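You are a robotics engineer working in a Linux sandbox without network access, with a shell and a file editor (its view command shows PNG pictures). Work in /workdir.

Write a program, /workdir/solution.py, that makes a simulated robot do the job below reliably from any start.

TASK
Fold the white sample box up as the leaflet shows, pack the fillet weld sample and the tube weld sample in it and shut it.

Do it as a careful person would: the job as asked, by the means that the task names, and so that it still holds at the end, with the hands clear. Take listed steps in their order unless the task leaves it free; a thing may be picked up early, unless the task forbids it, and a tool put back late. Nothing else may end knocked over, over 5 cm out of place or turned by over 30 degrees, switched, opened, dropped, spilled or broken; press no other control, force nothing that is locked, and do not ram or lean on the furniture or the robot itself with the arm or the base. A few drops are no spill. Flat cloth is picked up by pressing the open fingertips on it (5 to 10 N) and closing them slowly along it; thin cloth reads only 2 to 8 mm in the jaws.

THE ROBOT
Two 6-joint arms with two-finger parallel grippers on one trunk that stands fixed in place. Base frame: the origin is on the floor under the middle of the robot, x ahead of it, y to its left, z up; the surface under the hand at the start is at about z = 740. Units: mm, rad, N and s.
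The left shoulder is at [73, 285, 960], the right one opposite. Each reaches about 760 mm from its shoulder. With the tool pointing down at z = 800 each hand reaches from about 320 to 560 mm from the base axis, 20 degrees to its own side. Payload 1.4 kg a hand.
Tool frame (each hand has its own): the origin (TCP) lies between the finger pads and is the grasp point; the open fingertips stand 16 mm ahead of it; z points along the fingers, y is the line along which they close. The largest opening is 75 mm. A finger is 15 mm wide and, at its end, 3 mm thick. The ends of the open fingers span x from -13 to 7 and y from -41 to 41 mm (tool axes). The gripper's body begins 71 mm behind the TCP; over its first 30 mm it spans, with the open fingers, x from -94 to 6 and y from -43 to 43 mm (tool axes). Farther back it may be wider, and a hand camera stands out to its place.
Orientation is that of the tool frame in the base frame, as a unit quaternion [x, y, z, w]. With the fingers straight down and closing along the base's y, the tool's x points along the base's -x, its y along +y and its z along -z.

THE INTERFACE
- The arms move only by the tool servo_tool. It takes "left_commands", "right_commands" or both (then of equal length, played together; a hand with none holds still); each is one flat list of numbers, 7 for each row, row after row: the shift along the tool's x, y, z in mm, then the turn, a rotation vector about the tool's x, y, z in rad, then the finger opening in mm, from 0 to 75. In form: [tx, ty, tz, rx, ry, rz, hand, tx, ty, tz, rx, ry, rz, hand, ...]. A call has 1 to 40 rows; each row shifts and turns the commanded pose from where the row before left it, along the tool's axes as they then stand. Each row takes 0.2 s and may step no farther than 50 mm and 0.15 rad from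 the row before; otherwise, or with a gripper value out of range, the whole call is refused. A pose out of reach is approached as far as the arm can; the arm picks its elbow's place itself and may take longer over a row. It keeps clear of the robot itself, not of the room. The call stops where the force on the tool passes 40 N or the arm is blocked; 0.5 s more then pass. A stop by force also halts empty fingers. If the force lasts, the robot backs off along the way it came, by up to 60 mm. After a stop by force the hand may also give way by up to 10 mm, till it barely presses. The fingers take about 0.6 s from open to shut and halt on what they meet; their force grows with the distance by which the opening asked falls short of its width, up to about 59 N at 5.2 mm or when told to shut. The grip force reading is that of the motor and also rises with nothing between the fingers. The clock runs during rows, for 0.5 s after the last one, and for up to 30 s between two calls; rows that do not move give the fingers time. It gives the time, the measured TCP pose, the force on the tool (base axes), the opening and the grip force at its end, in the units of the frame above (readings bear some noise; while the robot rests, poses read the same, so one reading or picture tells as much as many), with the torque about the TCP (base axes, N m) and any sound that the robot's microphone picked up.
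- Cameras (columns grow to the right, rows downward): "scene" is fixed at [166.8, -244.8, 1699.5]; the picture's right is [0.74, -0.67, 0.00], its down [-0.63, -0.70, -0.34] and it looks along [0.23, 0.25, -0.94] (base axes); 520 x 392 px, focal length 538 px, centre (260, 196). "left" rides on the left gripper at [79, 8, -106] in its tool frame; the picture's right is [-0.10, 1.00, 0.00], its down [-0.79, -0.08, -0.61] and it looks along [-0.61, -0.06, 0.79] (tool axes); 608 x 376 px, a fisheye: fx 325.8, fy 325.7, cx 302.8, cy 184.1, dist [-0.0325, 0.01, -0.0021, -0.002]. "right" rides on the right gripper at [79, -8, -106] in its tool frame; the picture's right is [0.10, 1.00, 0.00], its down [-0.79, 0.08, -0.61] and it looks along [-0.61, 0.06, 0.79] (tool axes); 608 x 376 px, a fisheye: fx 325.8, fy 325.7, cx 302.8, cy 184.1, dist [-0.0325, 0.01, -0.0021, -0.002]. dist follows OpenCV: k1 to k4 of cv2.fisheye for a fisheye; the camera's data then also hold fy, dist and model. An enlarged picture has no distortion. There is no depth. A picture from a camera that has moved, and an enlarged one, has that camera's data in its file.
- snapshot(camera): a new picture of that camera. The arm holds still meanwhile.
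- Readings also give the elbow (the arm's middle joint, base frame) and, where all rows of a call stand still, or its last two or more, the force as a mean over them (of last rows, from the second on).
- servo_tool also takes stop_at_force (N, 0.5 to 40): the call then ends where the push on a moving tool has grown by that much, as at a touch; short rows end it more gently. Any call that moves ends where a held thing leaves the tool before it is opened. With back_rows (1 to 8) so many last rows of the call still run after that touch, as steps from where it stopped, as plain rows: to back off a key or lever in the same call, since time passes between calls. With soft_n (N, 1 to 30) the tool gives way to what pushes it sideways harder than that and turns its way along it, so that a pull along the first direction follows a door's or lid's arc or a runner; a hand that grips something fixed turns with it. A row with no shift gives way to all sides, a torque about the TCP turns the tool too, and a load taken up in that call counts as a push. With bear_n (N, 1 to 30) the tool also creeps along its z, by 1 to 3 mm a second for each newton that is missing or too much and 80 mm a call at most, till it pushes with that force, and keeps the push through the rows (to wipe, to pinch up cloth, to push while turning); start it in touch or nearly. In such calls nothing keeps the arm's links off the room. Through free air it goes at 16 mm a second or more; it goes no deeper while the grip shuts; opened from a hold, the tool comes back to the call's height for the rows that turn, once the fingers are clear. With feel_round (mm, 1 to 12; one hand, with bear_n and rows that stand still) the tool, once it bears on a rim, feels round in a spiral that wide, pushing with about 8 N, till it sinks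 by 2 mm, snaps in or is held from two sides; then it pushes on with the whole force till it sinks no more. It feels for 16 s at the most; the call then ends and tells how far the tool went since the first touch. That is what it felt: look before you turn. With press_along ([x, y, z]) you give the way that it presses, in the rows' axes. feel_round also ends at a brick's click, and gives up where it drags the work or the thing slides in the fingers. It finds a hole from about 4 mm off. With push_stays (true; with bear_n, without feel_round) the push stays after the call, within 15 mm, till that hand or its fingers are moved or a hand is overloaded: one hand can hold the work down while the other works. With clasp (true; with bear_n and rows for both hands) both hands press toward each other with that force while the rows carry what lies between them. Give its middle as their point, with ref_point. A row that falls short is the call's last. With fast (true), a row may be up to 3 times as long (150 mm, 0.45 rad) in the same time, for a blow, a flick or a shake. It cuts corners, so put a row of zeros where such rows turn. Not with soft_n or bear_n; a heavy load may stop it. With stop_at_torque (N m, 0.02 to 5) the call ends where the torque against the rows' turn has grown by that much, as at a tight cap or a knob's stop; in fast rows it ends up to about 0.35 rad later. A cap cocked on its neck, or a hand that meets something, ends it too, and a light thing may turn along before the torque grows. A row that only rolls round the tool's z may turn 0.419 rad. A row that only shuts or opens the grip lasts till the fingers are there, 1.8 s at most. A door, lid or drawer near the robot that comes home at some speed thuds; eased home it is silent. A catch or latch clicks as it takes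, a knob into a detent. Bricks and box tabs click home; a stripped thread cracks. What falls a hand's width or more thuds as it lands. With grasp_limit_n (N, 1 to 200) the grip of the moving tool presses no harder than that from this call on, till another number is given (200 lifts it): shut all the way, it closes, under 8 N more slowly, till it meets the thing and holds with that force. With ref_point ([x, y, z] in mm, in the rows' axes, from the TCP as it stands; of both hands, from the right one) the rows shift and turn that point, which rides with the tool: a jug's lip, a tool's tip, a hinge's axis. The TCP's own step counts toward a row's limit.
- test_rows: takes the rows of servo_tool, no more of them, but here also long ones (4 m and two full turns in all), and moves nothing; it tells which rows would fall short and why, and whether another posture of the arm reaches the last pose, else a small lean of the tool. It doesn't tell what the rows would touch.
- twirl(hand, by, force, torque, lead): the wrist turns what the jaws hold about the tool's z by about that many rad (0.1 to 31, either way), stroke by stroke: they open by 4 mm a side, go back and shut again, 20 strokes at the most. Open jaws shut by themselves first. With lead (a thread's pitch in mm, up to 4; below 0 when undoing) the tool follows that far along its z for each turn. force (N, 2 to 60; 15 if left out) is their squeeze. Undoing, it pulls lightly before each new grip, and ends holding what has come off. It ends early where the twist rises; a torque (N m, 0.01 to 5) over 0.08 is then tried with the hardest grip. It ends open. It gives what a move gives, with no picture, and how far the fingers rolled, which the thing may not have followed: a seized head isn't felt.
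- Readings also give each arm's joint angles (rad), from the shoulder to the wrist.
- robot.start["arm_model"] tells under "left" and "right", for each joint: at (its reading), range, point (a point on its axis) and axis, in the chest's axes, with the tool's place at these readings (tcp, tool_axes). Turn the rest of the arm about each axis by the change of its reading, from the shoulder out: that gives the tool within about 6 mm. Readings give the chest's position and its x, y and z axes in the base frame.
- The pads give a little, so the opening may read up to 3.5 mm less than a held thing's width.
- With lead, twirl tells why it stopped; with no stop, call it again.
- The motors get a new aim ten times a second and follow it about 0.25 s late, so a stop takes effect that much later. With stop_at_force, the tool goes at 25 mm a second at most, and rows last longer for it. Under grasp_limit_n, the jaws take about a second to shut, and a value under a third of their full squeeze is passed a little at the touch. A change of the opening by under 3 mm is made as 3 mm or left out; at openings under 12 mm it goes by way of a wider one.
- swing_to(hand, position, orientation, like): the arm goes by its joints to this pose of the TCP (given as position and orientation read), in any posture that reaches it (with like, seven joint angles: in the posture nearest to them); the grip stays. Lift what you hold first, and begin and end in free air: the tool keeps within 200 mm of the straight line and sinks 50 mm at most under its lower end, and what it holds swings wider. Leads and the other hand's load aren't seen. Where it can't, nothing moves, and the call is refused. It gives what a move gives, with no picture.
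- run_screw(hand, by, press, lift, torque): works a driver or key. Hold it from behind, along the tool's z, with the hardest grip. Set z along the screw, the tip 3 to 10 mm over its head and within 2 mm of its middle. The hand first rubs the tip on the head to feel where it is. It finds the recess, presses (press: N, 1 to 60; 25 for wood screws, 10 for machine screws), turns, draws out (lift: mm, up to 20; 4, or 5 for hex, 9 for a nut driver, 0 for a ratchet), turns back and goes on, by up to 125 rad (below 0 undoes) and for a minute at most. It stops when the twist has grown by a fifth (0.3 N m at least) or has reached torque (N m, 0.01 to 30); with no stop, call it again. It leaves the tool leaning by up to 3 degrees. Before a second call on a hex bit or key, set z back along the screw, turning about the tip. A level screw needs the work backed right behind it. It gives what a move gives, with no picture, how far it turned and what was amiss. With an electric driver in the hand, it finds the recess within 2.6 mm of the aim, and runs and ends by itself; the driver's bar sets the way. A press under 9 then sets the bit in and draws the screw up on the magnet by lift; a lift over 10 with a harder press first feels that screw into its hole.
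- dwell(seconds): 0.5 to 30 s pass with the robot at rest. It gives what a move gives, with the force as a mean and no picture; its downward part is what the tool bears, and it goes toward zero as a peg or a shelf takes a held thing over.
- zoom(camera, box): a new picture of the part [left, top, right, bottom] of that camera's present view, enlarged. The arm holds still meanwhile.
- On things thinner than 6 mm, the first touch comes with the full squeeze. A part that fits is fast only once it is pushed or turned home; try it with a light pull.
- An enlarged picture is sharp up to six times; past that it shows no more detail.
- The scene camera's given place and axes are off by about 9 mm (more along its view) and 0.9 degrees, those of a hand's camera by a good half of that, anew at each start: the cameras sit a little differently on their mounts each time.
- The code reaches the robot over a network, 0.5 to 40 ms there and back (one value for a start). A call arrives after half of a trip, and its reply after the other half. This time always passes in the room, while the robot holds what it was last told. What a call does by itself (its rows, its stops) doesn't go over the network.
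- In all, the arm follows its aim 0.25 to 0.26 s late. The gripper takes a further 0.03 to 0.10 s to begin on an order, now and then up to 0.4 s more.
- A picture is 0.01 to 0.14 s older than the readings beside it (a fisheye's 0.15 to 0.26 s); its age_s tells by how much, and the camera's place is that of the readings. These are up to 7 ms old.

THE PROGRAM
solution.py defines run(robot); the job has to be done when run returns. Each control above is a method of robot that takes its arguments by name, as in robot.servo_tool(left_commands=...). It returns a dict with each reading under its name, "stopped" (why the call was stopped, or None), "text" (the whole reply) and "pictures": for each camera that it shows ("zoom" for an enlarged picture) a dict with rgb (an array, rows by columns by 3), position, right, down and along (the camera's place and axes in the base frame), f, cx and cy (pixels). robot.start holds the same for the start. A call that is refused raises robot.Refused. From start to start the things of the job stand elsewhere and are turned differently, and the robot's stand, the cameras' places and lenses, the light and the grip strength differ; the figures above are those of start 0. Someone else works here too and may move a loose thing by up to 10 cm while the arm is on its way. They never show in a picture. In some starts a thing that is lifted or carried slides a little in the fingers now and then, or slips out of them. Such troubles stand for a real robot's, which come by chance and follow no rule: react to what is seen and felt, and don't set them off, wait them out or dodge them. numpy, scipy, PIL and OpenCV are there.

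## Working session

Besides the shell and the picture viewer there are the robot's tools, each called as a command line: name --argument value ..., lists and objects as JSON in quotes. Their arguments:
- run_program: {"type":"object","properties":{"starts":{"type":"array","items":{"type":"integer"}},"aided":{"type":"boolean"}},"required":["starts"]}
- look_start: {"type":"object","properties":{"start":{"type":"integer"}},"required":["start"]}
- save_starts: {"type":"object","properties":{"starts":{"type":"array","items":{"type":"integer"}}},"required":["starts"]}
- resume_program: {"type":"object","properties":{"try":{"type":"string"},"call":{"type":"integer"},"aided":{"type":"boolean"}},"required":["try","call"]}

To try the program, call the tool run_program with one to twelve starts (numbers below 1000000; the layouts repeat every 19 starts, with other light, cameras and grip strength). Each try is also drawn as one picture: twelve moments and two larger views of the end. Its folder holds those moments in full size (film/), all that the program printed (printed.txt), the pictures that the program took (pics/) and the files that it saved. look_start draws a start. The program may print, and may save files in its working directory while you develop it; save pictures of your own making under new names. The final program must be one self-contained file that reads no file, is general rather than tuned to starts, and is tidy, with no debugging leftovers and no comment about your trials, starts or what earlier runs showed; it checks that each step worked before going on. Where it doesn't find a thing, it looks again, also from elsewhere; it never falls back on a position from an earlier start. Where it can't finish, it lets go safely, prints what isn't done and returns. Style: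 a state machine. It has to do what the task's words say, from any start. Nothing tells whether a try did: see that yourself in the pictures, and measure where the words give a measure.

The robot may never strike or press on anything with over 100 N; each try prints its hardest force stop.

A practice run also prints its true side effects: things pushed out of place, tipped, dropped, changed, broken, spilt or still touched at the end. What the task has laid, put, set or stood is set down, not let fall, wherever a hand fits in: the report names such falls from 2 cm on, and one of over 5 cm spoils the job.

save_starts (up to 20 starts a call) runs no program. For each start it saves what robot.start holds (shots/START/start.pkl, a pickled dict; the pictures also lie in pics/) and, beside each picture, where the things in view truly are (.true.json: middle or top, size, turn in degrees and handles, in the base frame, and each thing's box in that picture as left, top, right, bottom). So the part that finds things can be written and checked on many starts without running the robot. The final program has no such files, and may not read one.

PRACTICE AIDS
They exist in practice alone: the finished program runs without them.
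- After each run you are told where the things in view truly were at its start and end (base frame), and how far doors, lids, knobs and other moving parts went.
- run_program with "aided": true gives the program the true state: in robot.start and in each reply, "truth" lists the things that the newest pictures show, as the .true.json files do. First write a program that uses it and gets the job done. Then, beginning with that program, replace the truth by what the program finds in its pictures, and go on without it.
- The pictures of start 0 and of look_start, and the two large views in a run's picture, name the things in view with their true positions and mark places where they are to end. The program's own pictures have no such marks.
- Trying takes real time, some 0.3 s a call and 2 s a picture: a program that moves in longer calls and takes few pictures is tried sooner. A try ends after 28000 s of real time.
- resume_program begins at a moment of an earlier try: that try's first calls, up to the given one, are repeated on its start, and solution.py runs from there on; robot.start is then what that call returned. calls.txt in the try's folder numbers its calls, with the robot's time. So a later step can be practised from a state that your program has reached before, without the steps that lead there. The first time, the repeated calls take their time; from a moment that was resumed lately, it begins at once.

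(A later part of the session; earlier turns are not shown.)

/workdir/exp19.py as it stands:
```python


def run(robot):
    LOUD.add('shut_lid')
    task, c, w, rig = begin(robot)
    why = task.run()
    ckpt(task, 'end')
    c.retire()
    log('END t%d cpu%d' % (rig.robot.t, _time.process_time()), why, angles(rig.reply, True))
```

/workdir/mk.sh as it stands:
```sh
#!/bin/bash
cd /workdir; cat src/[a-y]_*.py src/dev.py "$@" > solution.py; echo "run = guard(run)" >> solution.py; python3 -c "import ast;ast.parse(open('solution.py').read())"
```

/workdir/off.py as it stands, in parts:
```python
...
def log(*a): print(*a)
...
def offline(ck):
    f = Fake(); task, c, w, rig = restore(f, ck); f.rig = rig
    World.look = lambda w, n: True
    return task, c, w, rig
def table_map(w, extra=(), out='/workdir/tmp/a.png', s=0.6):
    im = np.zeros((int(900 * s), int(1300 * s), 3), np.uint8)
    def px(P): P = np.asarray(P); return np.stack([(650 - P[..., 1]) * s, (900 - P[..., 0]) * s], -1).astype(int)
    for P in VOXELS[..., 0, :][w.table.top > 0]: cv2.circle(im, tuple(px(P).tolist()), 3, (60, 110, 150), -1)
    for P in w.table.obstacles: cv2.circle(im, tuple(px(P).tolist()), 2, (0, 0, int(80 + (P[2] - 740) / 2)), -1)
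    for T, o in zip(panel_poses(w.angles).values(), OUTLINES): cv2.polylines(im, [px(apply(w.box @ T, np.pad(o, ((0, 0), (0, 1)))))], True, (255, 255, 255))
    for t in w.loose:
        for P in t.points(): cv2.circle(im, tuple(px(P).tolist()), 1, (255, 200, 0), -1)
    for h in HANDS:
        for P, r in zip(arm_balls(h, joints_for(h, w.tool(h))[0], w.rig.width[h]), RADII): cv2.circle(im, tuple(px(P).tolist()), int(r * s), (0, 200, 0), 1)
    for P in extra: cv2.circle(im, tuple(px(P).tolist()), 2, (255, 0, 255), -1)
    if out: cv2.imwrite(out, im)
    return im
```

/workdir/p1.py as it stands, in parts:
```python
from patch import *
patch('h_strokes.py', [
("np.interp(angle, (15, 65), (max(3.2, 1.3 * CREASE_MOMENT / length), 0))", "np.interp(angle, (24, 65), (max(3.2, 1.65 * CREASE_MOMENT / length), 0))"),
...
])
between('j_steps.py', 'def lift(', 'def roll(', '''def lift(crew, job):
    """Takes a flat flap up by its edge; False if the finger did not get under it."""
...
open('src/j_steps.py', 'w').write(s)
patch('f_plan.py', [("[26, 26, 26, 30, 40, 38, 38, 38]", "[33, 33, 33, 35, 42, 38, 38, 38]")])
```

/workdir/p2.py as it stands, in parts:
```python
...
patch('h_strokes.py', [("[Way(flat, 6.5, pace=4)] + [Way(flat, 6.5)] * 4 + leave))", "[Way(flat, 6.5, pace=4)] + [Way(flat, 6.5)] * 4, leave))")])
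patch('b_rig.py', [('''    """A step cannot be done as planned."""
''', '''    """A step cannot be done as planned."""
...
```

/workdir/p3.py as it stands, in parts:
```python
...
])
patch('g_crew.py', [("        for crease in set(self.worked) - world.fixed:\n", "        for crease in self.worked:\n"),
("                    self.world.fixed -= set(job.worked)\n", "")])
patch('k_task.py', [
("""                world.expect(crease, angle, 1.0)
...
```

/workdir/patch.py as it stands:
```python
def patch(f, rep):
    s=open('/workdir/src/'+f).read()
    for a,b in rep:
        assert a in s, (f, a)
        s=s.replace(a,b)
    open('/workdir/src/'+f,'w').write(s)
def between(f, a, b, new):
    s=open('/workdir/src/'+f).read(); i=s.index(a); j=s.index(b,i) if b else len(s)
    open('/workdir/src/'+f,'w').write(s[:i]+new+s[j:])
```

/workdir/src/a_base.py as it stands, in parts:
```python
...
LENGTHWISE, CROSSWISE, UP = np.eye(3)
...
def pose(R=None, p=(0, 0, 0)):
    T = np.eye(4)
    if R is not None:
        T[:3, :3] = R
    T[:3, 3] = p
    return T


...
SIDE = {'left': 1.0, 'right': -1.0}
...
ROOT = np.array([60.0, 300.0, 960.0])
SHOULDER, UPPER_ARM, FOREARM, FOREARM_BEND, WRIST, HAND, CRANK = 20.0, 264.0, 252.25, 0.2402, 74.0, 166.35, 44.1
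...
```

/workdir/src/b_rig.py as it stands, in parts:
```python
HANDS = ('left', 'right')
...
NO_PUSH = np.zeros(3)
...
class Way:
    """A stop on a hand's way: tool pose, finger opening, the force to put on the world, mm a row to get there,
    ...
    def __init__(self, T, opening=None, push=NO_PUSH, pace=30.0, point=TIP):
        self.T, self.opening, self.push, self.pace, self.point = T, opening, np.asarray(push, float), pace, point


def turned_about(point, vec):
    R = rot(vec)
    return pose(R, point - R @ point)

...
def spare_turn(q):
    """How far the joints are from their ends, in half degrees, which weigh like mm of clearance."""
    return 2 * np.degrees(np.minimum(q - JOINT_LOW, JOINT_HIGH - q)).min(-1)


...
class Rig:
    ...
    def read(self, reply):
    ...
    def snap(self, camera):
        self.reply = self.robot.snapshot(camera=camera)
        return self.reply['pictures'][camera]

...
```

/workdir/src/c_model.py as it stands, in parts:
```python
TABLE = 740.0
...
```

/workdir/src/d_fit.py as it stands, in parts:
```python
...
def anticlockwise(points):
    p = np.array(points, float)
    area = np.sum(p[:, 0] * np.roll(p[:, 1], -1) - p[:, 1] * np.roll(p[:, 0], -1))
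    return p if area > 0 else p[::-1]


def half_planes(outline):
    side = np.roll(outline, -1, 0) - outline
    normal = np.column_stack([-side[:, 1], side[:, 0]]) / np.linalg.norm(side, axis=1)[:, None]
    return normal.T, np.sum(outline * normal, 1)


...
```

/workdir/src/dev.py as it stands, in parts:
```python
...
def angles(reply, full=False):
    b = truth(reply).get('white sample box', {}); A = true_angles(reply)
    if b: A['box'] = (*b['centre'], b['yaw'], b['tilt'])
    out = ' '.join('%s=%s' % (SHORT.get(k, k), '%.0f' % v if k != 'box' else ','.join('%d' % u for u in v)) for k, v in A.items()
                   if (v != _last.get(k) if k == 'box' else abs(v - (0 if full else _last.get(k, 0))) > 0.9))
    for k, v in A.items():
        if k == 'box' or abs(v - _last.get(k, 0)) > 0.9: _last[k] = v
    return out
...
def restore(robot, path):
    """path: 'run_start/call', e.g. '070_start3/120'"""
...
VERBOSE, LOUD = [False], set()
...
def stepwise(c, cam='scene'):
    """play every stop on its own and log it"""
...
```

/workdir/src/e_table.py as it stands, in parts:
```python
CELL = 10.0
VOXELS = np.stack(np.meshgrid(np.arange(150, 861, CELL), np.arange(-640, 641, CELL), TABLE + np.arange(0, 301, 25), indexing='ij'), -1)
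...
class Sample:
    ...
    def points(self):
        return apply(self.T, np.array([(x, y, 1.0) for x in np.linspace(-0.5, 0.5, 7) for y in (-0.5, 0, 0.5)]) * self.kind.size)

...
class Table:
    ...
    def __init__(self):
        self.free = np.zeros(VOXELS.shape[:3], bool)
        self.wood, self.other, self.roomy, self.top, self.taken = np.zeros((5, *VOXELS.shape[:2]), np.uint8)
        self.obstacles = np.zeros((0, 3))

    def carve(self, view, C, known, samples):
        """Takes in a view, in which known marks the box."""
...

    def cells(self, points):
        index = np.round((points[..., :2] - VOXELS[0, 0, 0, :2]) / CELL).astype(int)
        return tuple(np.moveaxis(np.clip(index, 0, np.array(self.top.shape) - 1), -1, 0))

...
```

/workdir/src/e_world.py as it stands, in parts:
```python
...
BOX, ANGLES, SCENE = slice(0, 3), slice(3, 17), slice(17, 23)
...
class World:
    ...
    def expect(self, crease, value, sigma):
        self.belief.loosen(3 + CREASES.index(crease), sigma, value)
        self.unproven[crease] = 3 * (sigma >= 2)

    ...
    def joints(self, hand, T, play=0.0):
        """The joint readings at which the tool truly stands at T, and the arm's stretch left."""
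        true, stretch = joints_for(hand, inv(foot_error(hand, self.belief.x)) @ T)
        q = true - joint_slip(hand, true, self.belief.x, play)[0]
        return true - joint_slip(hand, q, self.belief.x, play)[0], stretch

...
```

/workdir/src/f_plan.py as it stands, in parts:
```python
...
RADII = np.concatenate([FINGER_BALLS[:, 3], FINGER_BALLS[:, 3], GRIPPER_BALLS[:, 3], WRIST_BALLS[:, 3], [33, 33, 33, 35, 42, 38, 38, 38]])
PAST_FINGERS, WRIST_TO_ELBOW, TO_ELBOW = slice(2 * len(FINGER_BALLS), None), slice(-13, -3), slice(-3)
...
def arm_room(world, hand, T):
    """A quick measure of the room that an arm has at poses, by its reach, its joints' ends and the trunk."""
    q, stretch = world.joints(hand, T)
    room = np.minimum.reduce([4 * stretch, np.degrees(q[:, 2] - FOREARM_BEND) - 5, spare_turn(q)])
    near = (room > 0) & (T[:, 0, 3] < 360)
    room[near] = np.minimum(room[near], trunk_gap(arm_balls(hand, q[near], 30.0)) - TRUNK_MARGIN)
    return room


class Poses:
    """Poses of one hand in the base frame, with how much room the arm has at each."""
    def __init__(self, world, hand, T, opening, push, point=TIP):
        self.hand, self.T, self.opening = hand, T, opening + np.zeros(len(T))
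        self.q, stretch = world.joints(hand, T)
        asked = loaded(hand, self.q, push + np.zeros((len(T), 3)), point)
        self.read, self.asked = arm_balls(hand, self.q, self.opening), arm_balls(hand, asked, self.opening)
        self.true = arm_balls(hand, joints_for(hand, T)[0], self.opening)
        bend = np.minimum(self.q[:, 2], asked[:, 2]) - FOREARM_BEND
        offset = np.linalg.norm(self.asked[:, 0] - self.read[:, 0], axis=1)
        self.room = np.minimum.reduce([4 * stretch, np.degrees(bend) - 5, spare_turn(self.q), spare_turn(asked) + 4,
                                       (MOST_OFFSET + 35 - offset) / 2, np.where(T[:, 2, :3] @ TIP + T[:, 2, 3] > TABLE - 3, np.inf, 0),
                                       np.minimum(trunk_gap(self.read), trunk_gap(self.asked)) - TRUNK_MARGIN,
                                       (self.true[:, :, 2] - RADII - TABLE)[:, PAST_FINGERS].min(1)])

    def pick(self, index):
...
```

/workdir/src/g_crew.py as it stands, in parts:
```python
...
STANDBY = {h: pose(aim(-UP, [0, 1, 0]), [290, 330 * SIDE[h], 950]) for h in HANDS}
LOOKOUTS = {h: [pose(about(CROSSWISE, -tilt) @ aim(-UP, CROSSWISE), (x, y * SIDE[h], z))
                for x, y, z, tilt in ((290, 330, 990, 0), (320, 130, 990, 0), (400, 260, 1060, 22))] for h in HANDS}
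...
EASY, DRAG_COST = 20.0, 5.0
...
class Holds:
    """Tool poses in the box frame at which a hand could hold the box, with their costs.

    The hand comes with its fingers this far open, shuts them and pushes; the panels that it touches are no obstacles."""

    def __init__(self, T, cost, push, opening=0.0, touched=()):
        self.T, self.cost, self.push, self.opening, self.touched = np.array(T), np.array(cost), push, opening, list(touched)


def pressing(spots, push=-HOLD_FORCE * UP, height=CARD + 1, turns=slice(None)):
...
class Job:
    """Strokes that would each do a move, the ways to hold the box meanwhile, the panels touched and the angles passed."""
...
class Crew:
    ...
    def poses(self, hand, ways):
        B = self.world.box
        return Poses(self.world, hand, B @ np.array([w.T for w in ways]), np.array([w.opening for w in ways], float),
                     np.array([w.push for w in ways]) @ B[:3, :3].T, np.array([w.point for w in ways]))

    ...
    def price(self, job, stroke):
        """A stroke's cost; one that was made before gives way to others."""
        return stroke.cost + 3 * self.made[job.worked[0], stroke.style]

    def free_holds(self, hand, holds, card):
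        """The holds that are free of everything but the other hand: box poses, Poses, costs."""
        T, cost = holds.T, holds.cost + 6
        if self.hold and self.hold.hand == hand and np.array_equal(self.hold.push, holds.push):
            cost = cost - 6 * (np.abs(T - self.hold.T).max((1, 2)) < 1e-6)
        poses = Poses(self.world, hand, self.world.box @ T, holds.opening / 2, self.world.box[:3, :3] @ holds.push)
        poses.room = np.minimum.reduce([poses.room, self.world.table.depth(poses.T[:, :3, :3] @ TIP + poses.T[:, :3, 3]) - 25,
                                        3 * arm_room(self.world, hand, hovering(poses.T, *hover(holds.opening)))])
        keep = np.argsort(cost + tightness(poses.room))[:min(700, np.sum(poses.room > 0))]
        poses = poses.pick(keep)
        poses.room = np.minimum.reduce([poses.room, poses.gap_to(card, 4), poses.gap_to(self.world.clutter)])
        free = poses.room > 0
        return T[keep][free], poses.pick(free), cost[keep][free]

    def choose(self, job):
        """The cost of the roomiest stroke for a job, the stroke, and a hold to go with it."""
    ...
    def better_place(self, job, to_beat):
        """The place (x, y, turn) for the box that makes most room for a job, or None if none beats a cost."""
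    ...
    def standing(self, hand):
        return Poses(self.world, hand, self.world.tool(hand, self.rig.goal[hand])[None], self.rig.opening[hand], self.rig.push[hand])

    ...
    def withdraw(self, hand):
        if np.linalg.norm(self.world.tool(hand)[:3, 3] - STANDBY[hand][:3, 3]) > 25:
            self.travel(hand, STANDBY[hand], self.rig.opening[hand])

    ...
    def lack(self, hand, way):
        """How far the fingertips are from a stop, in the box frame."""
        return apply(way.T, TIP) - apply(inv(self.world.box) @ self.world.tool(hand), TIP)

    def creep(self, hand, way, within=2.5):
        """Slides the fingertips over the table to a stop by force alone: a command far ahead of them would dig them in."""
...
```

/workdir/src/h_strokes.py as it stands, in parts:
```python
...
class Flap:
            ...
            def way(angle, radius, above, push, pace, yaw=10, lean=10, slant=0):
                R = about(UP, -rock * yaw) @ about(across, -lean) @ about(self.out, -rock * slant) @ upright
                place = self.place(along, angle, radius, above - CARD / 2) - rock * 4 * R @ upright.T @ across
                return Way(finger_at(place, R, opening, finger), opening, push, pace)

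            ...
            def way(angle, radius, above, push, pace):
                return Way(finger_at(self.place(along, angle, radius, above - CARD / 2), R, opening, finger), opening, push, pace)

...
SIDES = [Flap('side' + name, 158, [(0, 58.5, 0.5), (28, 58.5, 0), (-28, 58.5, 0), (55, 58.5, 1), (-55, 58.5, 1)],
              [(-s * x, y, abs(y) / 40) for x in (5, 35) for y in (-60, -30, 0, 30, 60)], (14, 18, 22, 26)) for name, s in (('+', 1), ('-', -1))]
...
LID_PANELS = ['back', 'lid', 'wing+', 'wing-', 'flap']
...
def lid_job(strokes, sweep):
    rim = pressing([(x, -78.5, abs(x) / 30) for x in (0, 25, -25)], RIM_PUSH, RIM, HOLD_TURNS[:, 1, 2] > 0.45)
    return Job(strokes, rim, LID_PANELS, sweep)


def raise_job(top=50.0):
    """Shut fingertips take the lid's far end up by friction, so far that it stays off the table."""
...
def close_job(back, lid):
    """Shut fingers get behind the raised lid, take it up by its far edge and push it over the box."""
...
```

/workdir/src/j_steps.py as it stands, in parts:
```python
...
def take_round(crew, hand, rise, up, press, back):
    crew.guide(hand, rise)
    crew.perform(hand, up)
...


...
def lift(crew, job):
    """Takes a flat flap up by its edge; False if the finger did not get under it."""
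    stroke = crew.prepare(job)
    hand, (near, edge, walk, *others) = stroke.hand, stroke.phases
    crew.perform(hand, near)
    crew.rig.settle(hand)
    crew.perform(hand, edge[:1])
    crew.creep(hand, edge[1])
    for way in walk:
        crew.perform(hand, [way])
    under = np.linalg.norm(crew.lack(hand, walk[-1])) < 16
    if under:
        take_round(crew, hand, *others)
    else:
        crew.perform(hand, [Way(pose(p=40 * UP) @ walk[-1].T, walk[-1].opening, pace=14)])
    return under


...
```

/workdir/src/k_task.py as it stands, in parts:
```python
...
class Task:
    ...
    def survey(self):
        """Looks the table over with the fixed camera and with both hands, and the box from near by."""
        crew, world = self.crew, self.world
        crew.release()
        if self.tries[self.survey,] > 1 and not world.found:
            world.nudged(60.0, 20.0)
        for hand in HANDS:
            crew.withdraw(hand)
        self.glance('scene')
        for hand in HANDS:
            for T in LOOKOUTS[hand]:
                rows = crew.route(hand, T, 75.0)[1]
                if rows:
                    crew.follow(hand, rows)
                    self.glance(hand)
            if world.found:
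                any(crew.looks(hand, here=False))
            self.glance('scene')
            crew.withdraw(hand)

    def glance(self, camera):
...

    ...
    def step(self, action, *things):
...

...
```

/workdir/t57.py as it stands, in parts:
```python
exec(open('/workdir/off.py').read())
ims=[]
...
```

```bash
cd /workdir && python3 - <<'E'
from patch import *
patch('e_table.py',[("""        self.obstacles = np.zeros((0, 3))

""","""        self.obstacles, self.walls = np.zeros((0, 3)), (np.zeros((2, 0)), np.zeros(0))

"""),
("""    def cells(self, points):
""","""    def wall_in(self, places):
        \"\"\"Takes it that a wall stands along each of the table's edges that has all these places well before it.\"\"\"
        if self.top.any():
            corners = cv2.approxPolyDP(cv2.convexHull(cv2.findNonZero(self.top)), 2.0, True)[:, 0]
            normals, offsets = half_planes(anticlockwise(VOXELS[corners[:, 1], corners[:, 0], 0, :2]))
            behind = (places[:, :2] @ normals - offsets).min(0) > 40
            self.walls = normals[:, behind], offsets[behind] - CELL

    def wall_gap(self, points):
        return (points[..., :2] @ self.walls[0] - self.walls[1]).min(-1, initial=np.inf)

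    def cells(self, points):
""")])
patch('f_plan.py',[("""by its reach, its joints' ends and the trunk.\"\"\"
    q, stretch = world.joints(hand, T)
    room = np.minimum.reduce([4 * stretch, np.degrees(q[:, 2] - FOREARM_BEND) - 5, spare_turn(q)])
""","""by its reach, its joints' ends, the walls and the trunk.\"\"\"
    q, stretch = world.joints(hand, T)
    room = np.minimum.reduce([4 * stretch, np.degrees(q[:, 2] - FOREARM_BEND) - 5, spare_turn(q),
                              world.table.wall_gap(T[:, :3, 3] - 200 * T[:, :3, 2]) - 50])
"""),
("""                                       (self.true[:, :, 2] - RADII - TABLE)[:, PAST_FINGERS].min(1)])
""","""                                       (self.true[:, :, 2] - RADII - TABLE)[:, PAST_FINGERS].min(1),
                                       (world.table.wall_gap(self.true) - RADII).min(1)])
""")])
patch('k_task.py',[("""            self.glance('scene')
            crew.withdraw(hand)

""","""            self.glance('scene')
            crew.withdraw(hand)
        world.table.wall_in(np.array([ROOT * [1, SIDE[hand], 1] for hand in HANDS] + [T[:3, 3] for T in STANDBY.values()]))

""")])
patch('b_rig.py',[("""np.asarray(push, float), pace, point

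""","""np.asarray(push, float), pace, point

    def higher(self, height):
        return Way(pose(p=height * UP) @ self.T, self.opening, self.push, self.pace, self.point)

""")])
patch('j_steps.py',[("""    hand, (near, edge, walk, *others) = stroke.hand, stroke.phases
""","""    hand, (near, edge, walk, rise, *others) = stroke.hand, stroke.phases
"""),
("""    crew.creep(hand, edge[1])
""","""    early = np.clip(-crew.lack(hand, edge[0])[2] - 1, 0, 5)  # How much sooner than reckoned the finger met the table.
    edge, walk, rise = ([way.higher(early) for way in ways] for ways in (edge, walk, rise))
    crew.creep(hand, edge[1])
"""),("take_round(crew, hand, *others)","take_round(crew, hand, rise, *others)")])
patch('g_crew.py',[("stroke.cost + 3 * self.made","stroke.cost + 5 * self.made")])
E
grep -n "def anticlockwise" -A4 src/d_fit.py; cat > t58.py <<'E'
exec(open('/workdir/off.py').read())
cks=[sorted(glob.glob('/workdir/runs/%s/ck_[0-9]*.pkl'%r),key=lambda f:int(f.split('_')[-1][:-4]))[1] for r in '082_start0 082_start1 082_start6 087_start10 087_start11 087_start5 087_start8 087_start9 097_start13 097_start14 097_start15 097_start16'.split()]
ims=[]
for f in cks:
    ck=f.split('/')[3]+'/'+f.split('_')[-1][:-4]
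    task,c,w,rig=offline(ck); w.table.wall_in(np.array([ROOT * [1, SIDE[hand], 1] for hand in HANDS] + [T[:3, 3] for T in STANDBY.values()]))
    G=np.stack(np.meshgrid(np.arange(0,900,8.),np.arange(-650,650,8.)),-1).reshape(-1,2)
    im=table_map(w,G[np.abs(w.table.wall_gap(G))<4],out=None,s=0.27); cv2.putText(im,ck,(5,15),0,0.5,(0,255,255)); ims.append(im)
    print(ck,[round(c.standing(h).room[0]) for h in HANDS],[round(Poses(w,h,np.array(LOOKOUTS[h]),75.,NO_PUSH).room.min()) for h in HANDS])
cv2.imwrite('/workdir/tmp/a.png',np.vstack([np.hstack(ims[i:i+4]) for i in range(0,len(ims),4)]))
E
python3 t58.py
cat > exp21.py <<'E'


def run(robot):
    task, c, w, rig = restore(robot, '097_start15/158')
    LOUD.add('fold_side'); stepwise(c, 'left')
    task.step(task.fold_side, SIDES[1])
    rig.snap('scene'); log(angles(rig.reply, True))
E
./mk.sh exp21.py
```

```text
12:def anticlockwise(points):
13-    p = np.array(points, float)
14-    area = np.sum(p[:, 0] * np.roll(p[:, 1], -1) - p[:, 1] * np.roll(p[:, 0], -1))
15-    return p if area > 0 else p[::-1]
16-
082_start0/35 [41, 38] [17, 15]
082_start1/35 [42, 37] [19, 13]
082_start6/35 [43, 32] [20, 8]
087_start10/35 [32, 26] [7, 17]
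087_start11/35 [40, 36] [16, 12]
087_start5/35 [36, 45] [12, 22]
087_start8/35 [37, 45] [13, 22]
087_start9/35 [44, 37] [21, 13]
097_start13/35 [35, 36] [11, 21]
097_start14/35 [43, 40] [20, 17]
097_start15/35 [37, 20] [12, 20]
097_start16/35 [32, 35] [8, 12]
```

View /workdir/tmp/a.png

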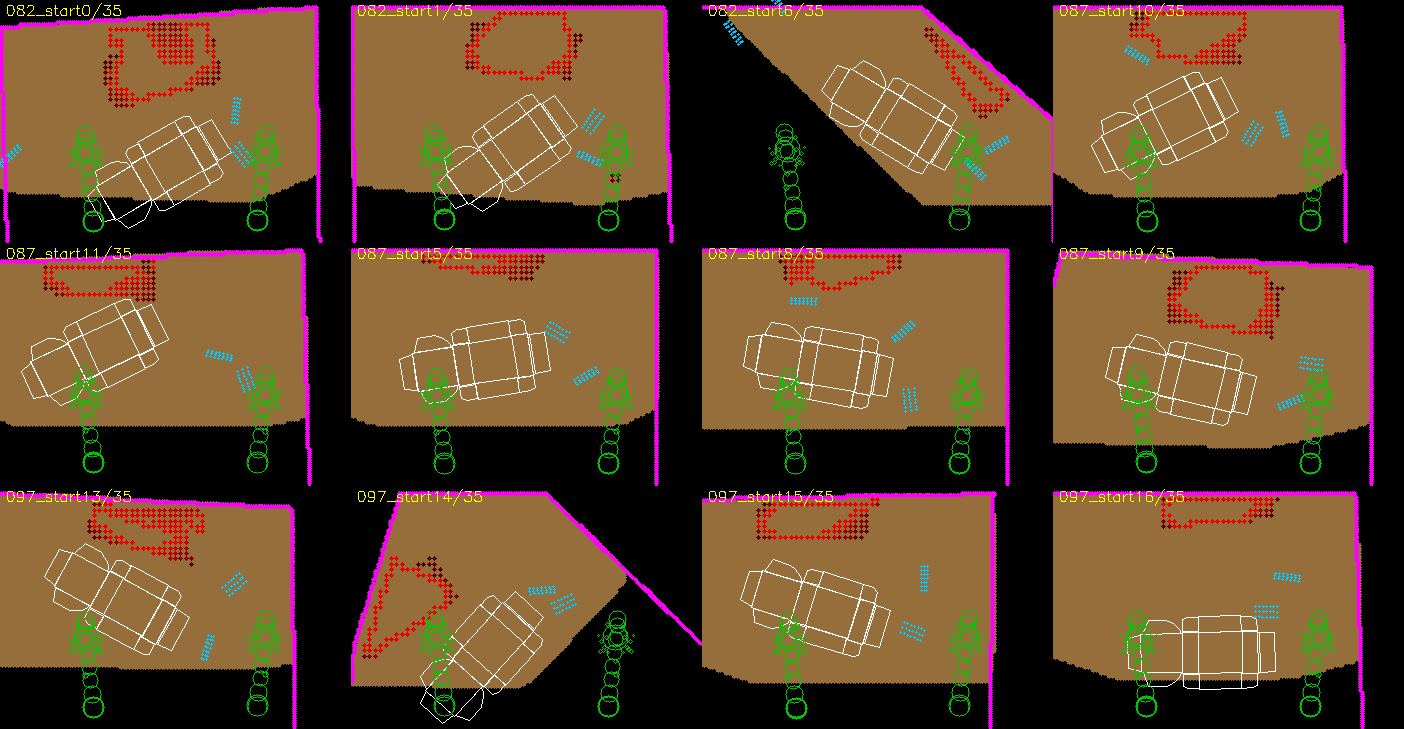

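resume_program --try "runs/097_start15" --call 158 --aided true

```text
start 15: the program ran to its end; ended at 285 s after 38 calls; force stops 0; side effects: sample box is still touched; picture: runs/100_start15/film.png
truly, at the start (base frame, mm): white sample box middle [432.0, 170.0, 741.0], turned -17.0 degrees; fillet weld sample middle [362.0, -130.0, 749.0], turned -110.0 degrees; white sample box inside top [432.0, 172.0, 743.0], turned -17.0 degrees; tube weld sample middle [561.0, -171.0, 751.0], turned 179.0 degrees; white sample box left side middle [331.0, 201.0, 741.0], turned to -0.0 degrees (shut 90.0, open 0.0); white sample box left front ear middle [300.0, 98.0, 741.0], turned to -0.0 degrees (shut 90.0, open 0.0); white sample box front wall middle [400.0, 64.0, 741.0], turned to -0.0 degrees (shut 90.0, open 0.0); white sample box left back ear middle [362.0, 304.0, 741.0], turned to 0.0 degrees (shut 90.0, open 0.0); white sample box wall top middle [390.0, 33.0, 741.0], turned to -0.0 degrees (shut 90.0, open 0.0); white sample box back wall middle [464.0, 276.0, 741.0], turned to -0.0 degrees (shut 90.0, open 0.0); white sample box inner wall middle [381.0, 3.0, 741.0], turned to -0.0 degrees (shut 90.0, open 0.0); white sample box right side middle [533.0, 139.0, 741.0], turned to -0.0 degrees (shut 90.0, open 0.0); white sample box right front ear middle [502.0, 37.0, 741.0], turned to -0.0 degrees (shut 90.0, open 0.0); white sample box right back ear middle [564.0, 242.0, 741.0], turned to 0.0 degrees (shut 90.0, open 0.0); white sample box left lid wing middle [406.0, 408.0, 741.0], turned to 0.0 degrees (shut 90.0, open 0.0); white sample box lid middle [495.0, 377.0, 741.0], turned to 0.0 degrees (shut 90.0, open 0.0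)
truly, at the end (base frame, mm): white sample box middle [356.0, 150.0, 741.0], turned -29.0 degrees; fillet weld sample middle [362.0, -130.0, 749.0], turned -110.0 degrees; white sample box inside top [357.0, 152.0, 743.0], turned -29.0 degrees; tube weld sample middle [561.0, -171.0, 751.0], turned 179.0 degrees; white sample box front wall middle [302.0, 54.0, 742.0], turned to 0.0 degrees (shut 90.0, open 0.0); white sample box right side middle [424.0, 112.0, 771.0], turned to 88.6 degrees (shut 90.0, open 0.0); white sample box left side middle [289.0, 188.0, 771.0], turned to 88.4 degrees (shut 90.0, open 0.0); white sample box left back ear middle [334.0, 285.0, 770.0], turned to -15.9 degrees (shut 90.0, open 0.0); white sample box wall top middle [286.0, 25.0, 742.0], turned to -0.0 degrees (shut 90.0, open 0.0); white sample box right front ear middle [389.0, 15.0, 770.0], turned to -35.4 degrees (shut 90.0, open 0.0); white sample box left front ear middle [228.0, 101.0, 770.0], turned to -20.6 degrees (shut 90.0, open 0.0); white sample box inner wall middle [271.0, -2.0, 742.0], turned to -0.0 degrees (shut 90.0, open 0.0); white sample box back wall middle [411.0, 247.0, 742.0], turned to 0.0 degrees (shut 90.0, open 0.0); white sample box right back ear middle [489.0, 193.0, 770.0], turned to -35.4 degrees (shut 90.0, open 0.0); white sample box left lid wing middle [382.0, 388.0, 742.0], turned to 0.0 degrees (shut 90.0, open 0.0); white sample box lid middle [462.0, 339.0, 742.0], turned to -0.0 degrees (shut 90.0, open 0.0)
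truly, parts that move: white sample box left side turns from 90 (shut) to 0 (open) degrees: -0 at the start, -0 to 150 on the way, 88.4 at the end; white sample box left front ear turns from 90 (shut) to 0 (open) degrees: -0 at the start, -41.1 to -0 on the way, -20.6 at the end; white sample box front wall turns from 90 (shut) to 0 (open) degrees: -0 at the start, -0 to -0 on the way, 0 at the end; white sample box left back ear turns from 90 (shut) to 0 (open) degrees: 0 at the start, -32 to 0 on the way, -15.9 at the end; white sample box wall top turns from 90 (shut) to 0 (open) degrees: -0 at the start, -0 to -0 on the way, -0 at the end; white sample box back wall turns from 90 (shut) to 0 (open) degrees: -0 at the start, -0 to -0 on the way, 0 at the end; white sample box inner wall turns from 90 (shut) to 0 (open) degrees: -0 at the start, -0 to -0 on the way, -0 at the end; white sample box right side turns from 90 (shut) to 0 (open) degrees: -0 at the start, -0 to 88.6 on the way, 88.6 at the end
```

```bash
cd /workdir && python3 - <<'E'
from patch import *
patch('g_crew.py',[('''the panels that it touches are no obstacles."""
''','''the panels that it touches are no obstacles.
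    It must also have room when it is shifted by any of its later moves."""
'''),
("""np.array(T), np.array(cost), push, opening, list(touched)
""","""np.array(T), np.array(cost), push, opening, list(touched)
        self.later = []
"""),
("""        free = poses.room > 0
""","""        for shift in holds.later:
            poses.room = np.minimum(poses.room, Poses(self.world, hand, self.world.box @ pose(p=shift) @ T[keep], 0.0, NO_PUSH).room + 4)
        free = poses.room > 0
""")])
patch('h_strokes.py',[("""    return Job(strokes, rim, LID_PANELS, sweep)
""","""    rim.later = [(0, -38, 58), (0, -30, 30)]
    return Job(strokes, rim, LID_PANELS, sweep)
""")])
E
cat t41.py; cat > t59.py <<'E'
exec(open('/workdir/off.py').read())
for ck in sys.argv[1:]:
    task,c,w,rig=offline(ck); w.table.wall_in(np.array([ROOT * [1, SIDE[hand], 1] for hand in HANDS] + [T[:3, 3] for T in STANDBY.values()]))
    c.hold=None; w.loose=[]
    for k in ('back','lid'): w.expect(k,5,1)
    print(ck,w.belief.x[:3]*[1,1,57.3])
    for job in (raise_job(),close_job(10,1)):
        t=time.time(); cost=c.choose(job)[0]; p=c.better_place(job,cost) if cost>EASY else None
        if p is not None: w.belief.x[BOX]=p
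        print('  ',round(cost,1),p if p is None else p*[1,1,57.3],round(c.choose(job)[0],1),'%.0fs'%(time.time()-t))
E
python3 t59.py 097_start13/524 097_start14/657 087_start11/516 087_start8/495 $(for s in 16 17 18; do echo 097_start$s/$(grep -a -m1 raise_lid runs/097_start$s/log.txt | cut -d' ' -f2); done)
```

```text
exec(open('/workdir/off.py').read())
def why(self, hand, goal, opening, n=8):
    start, other = self.world.tool(hand, self.rig.goal[hand]), self.standing(OTHER[hand]); card=self.card()
    print('start',start[:3,3],np.degrees(joints_for(hand,start)[0]),'\ngoal',goal[:3,3],np.degrees(joints_for(hand,goal)[0]), 'z',goal[:3,2])
    for via in itertools.islice(detours(hand, start, goal),n):
        stops, stretch = joints_for(hand, np.array([start] + via + [goal]))
        poses = Poses(self.world, hand, joint_path(hand, stops), max(opening, self.rig.opening[hand]), NO_PUSH)
        R=np.array([poses.room, poses.gap_to(card), poses.gap_to(self.world.clutter), poses.gap_from(other) + 6, poses.true[:, :, 2].min(1) - TABLE])
        print('  ',len(via),'stretch',stretch[1:].min().round(),R.min(1).round(),R.argmin(1),R.shape[1])
_t=Crew.travel
def t(self,hand,goal,opening):
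    try: _t(self,hand,goal,opening)
    except Trouble: why(self,hand,goal,opening); raise
Crew.travel=t
for ck in sys.argv[1:]:
    task,c,w,rig=offline(ck); print(ck)
    try:
        if 0: pass
        else: task.step(*task.next_state())
    except Trouble as e: print(e)
097_start13/524 [ 396.9 -179.3   -0.1]
   8.1 None 8.1 0s
   21.9 [375. -70.   0.] 8.1 5s
097_start14/657 [ 500.8 -173.    39.2]
   inf [ 475. -140.   30.] 27.3 2s
   inf [ 425. -105.   15.] 17.7 2s
087_start11/516 [ 398.1 -129.3    4. ]
   8.1 None 8.1 0s
   8.1 None 8.1 1s
087_start8/495 [ 388.5 -102.4    0.1]
   8.1 None 8.1 0s
   8.1 None 8.1 1s
097_start16/676 [ 393.  -127.7    0.1]
   8.1 None 8.1 0s
   8.1 None 8.1 1s
097_start17/521 [394.4 -96.6   2.3]
   8.1 None 8.1 0s
   8.1 None 8.1 1s
097_start18/696 [ 400.8 -175.6   -0.1]
   8.1 None 8.1 0s
   8.1 None 8.1 1s
```

```bash
cd /workdir; cp -r src src_bak_100; ./mk.sh exp19.py
```

```text
(no output)
```

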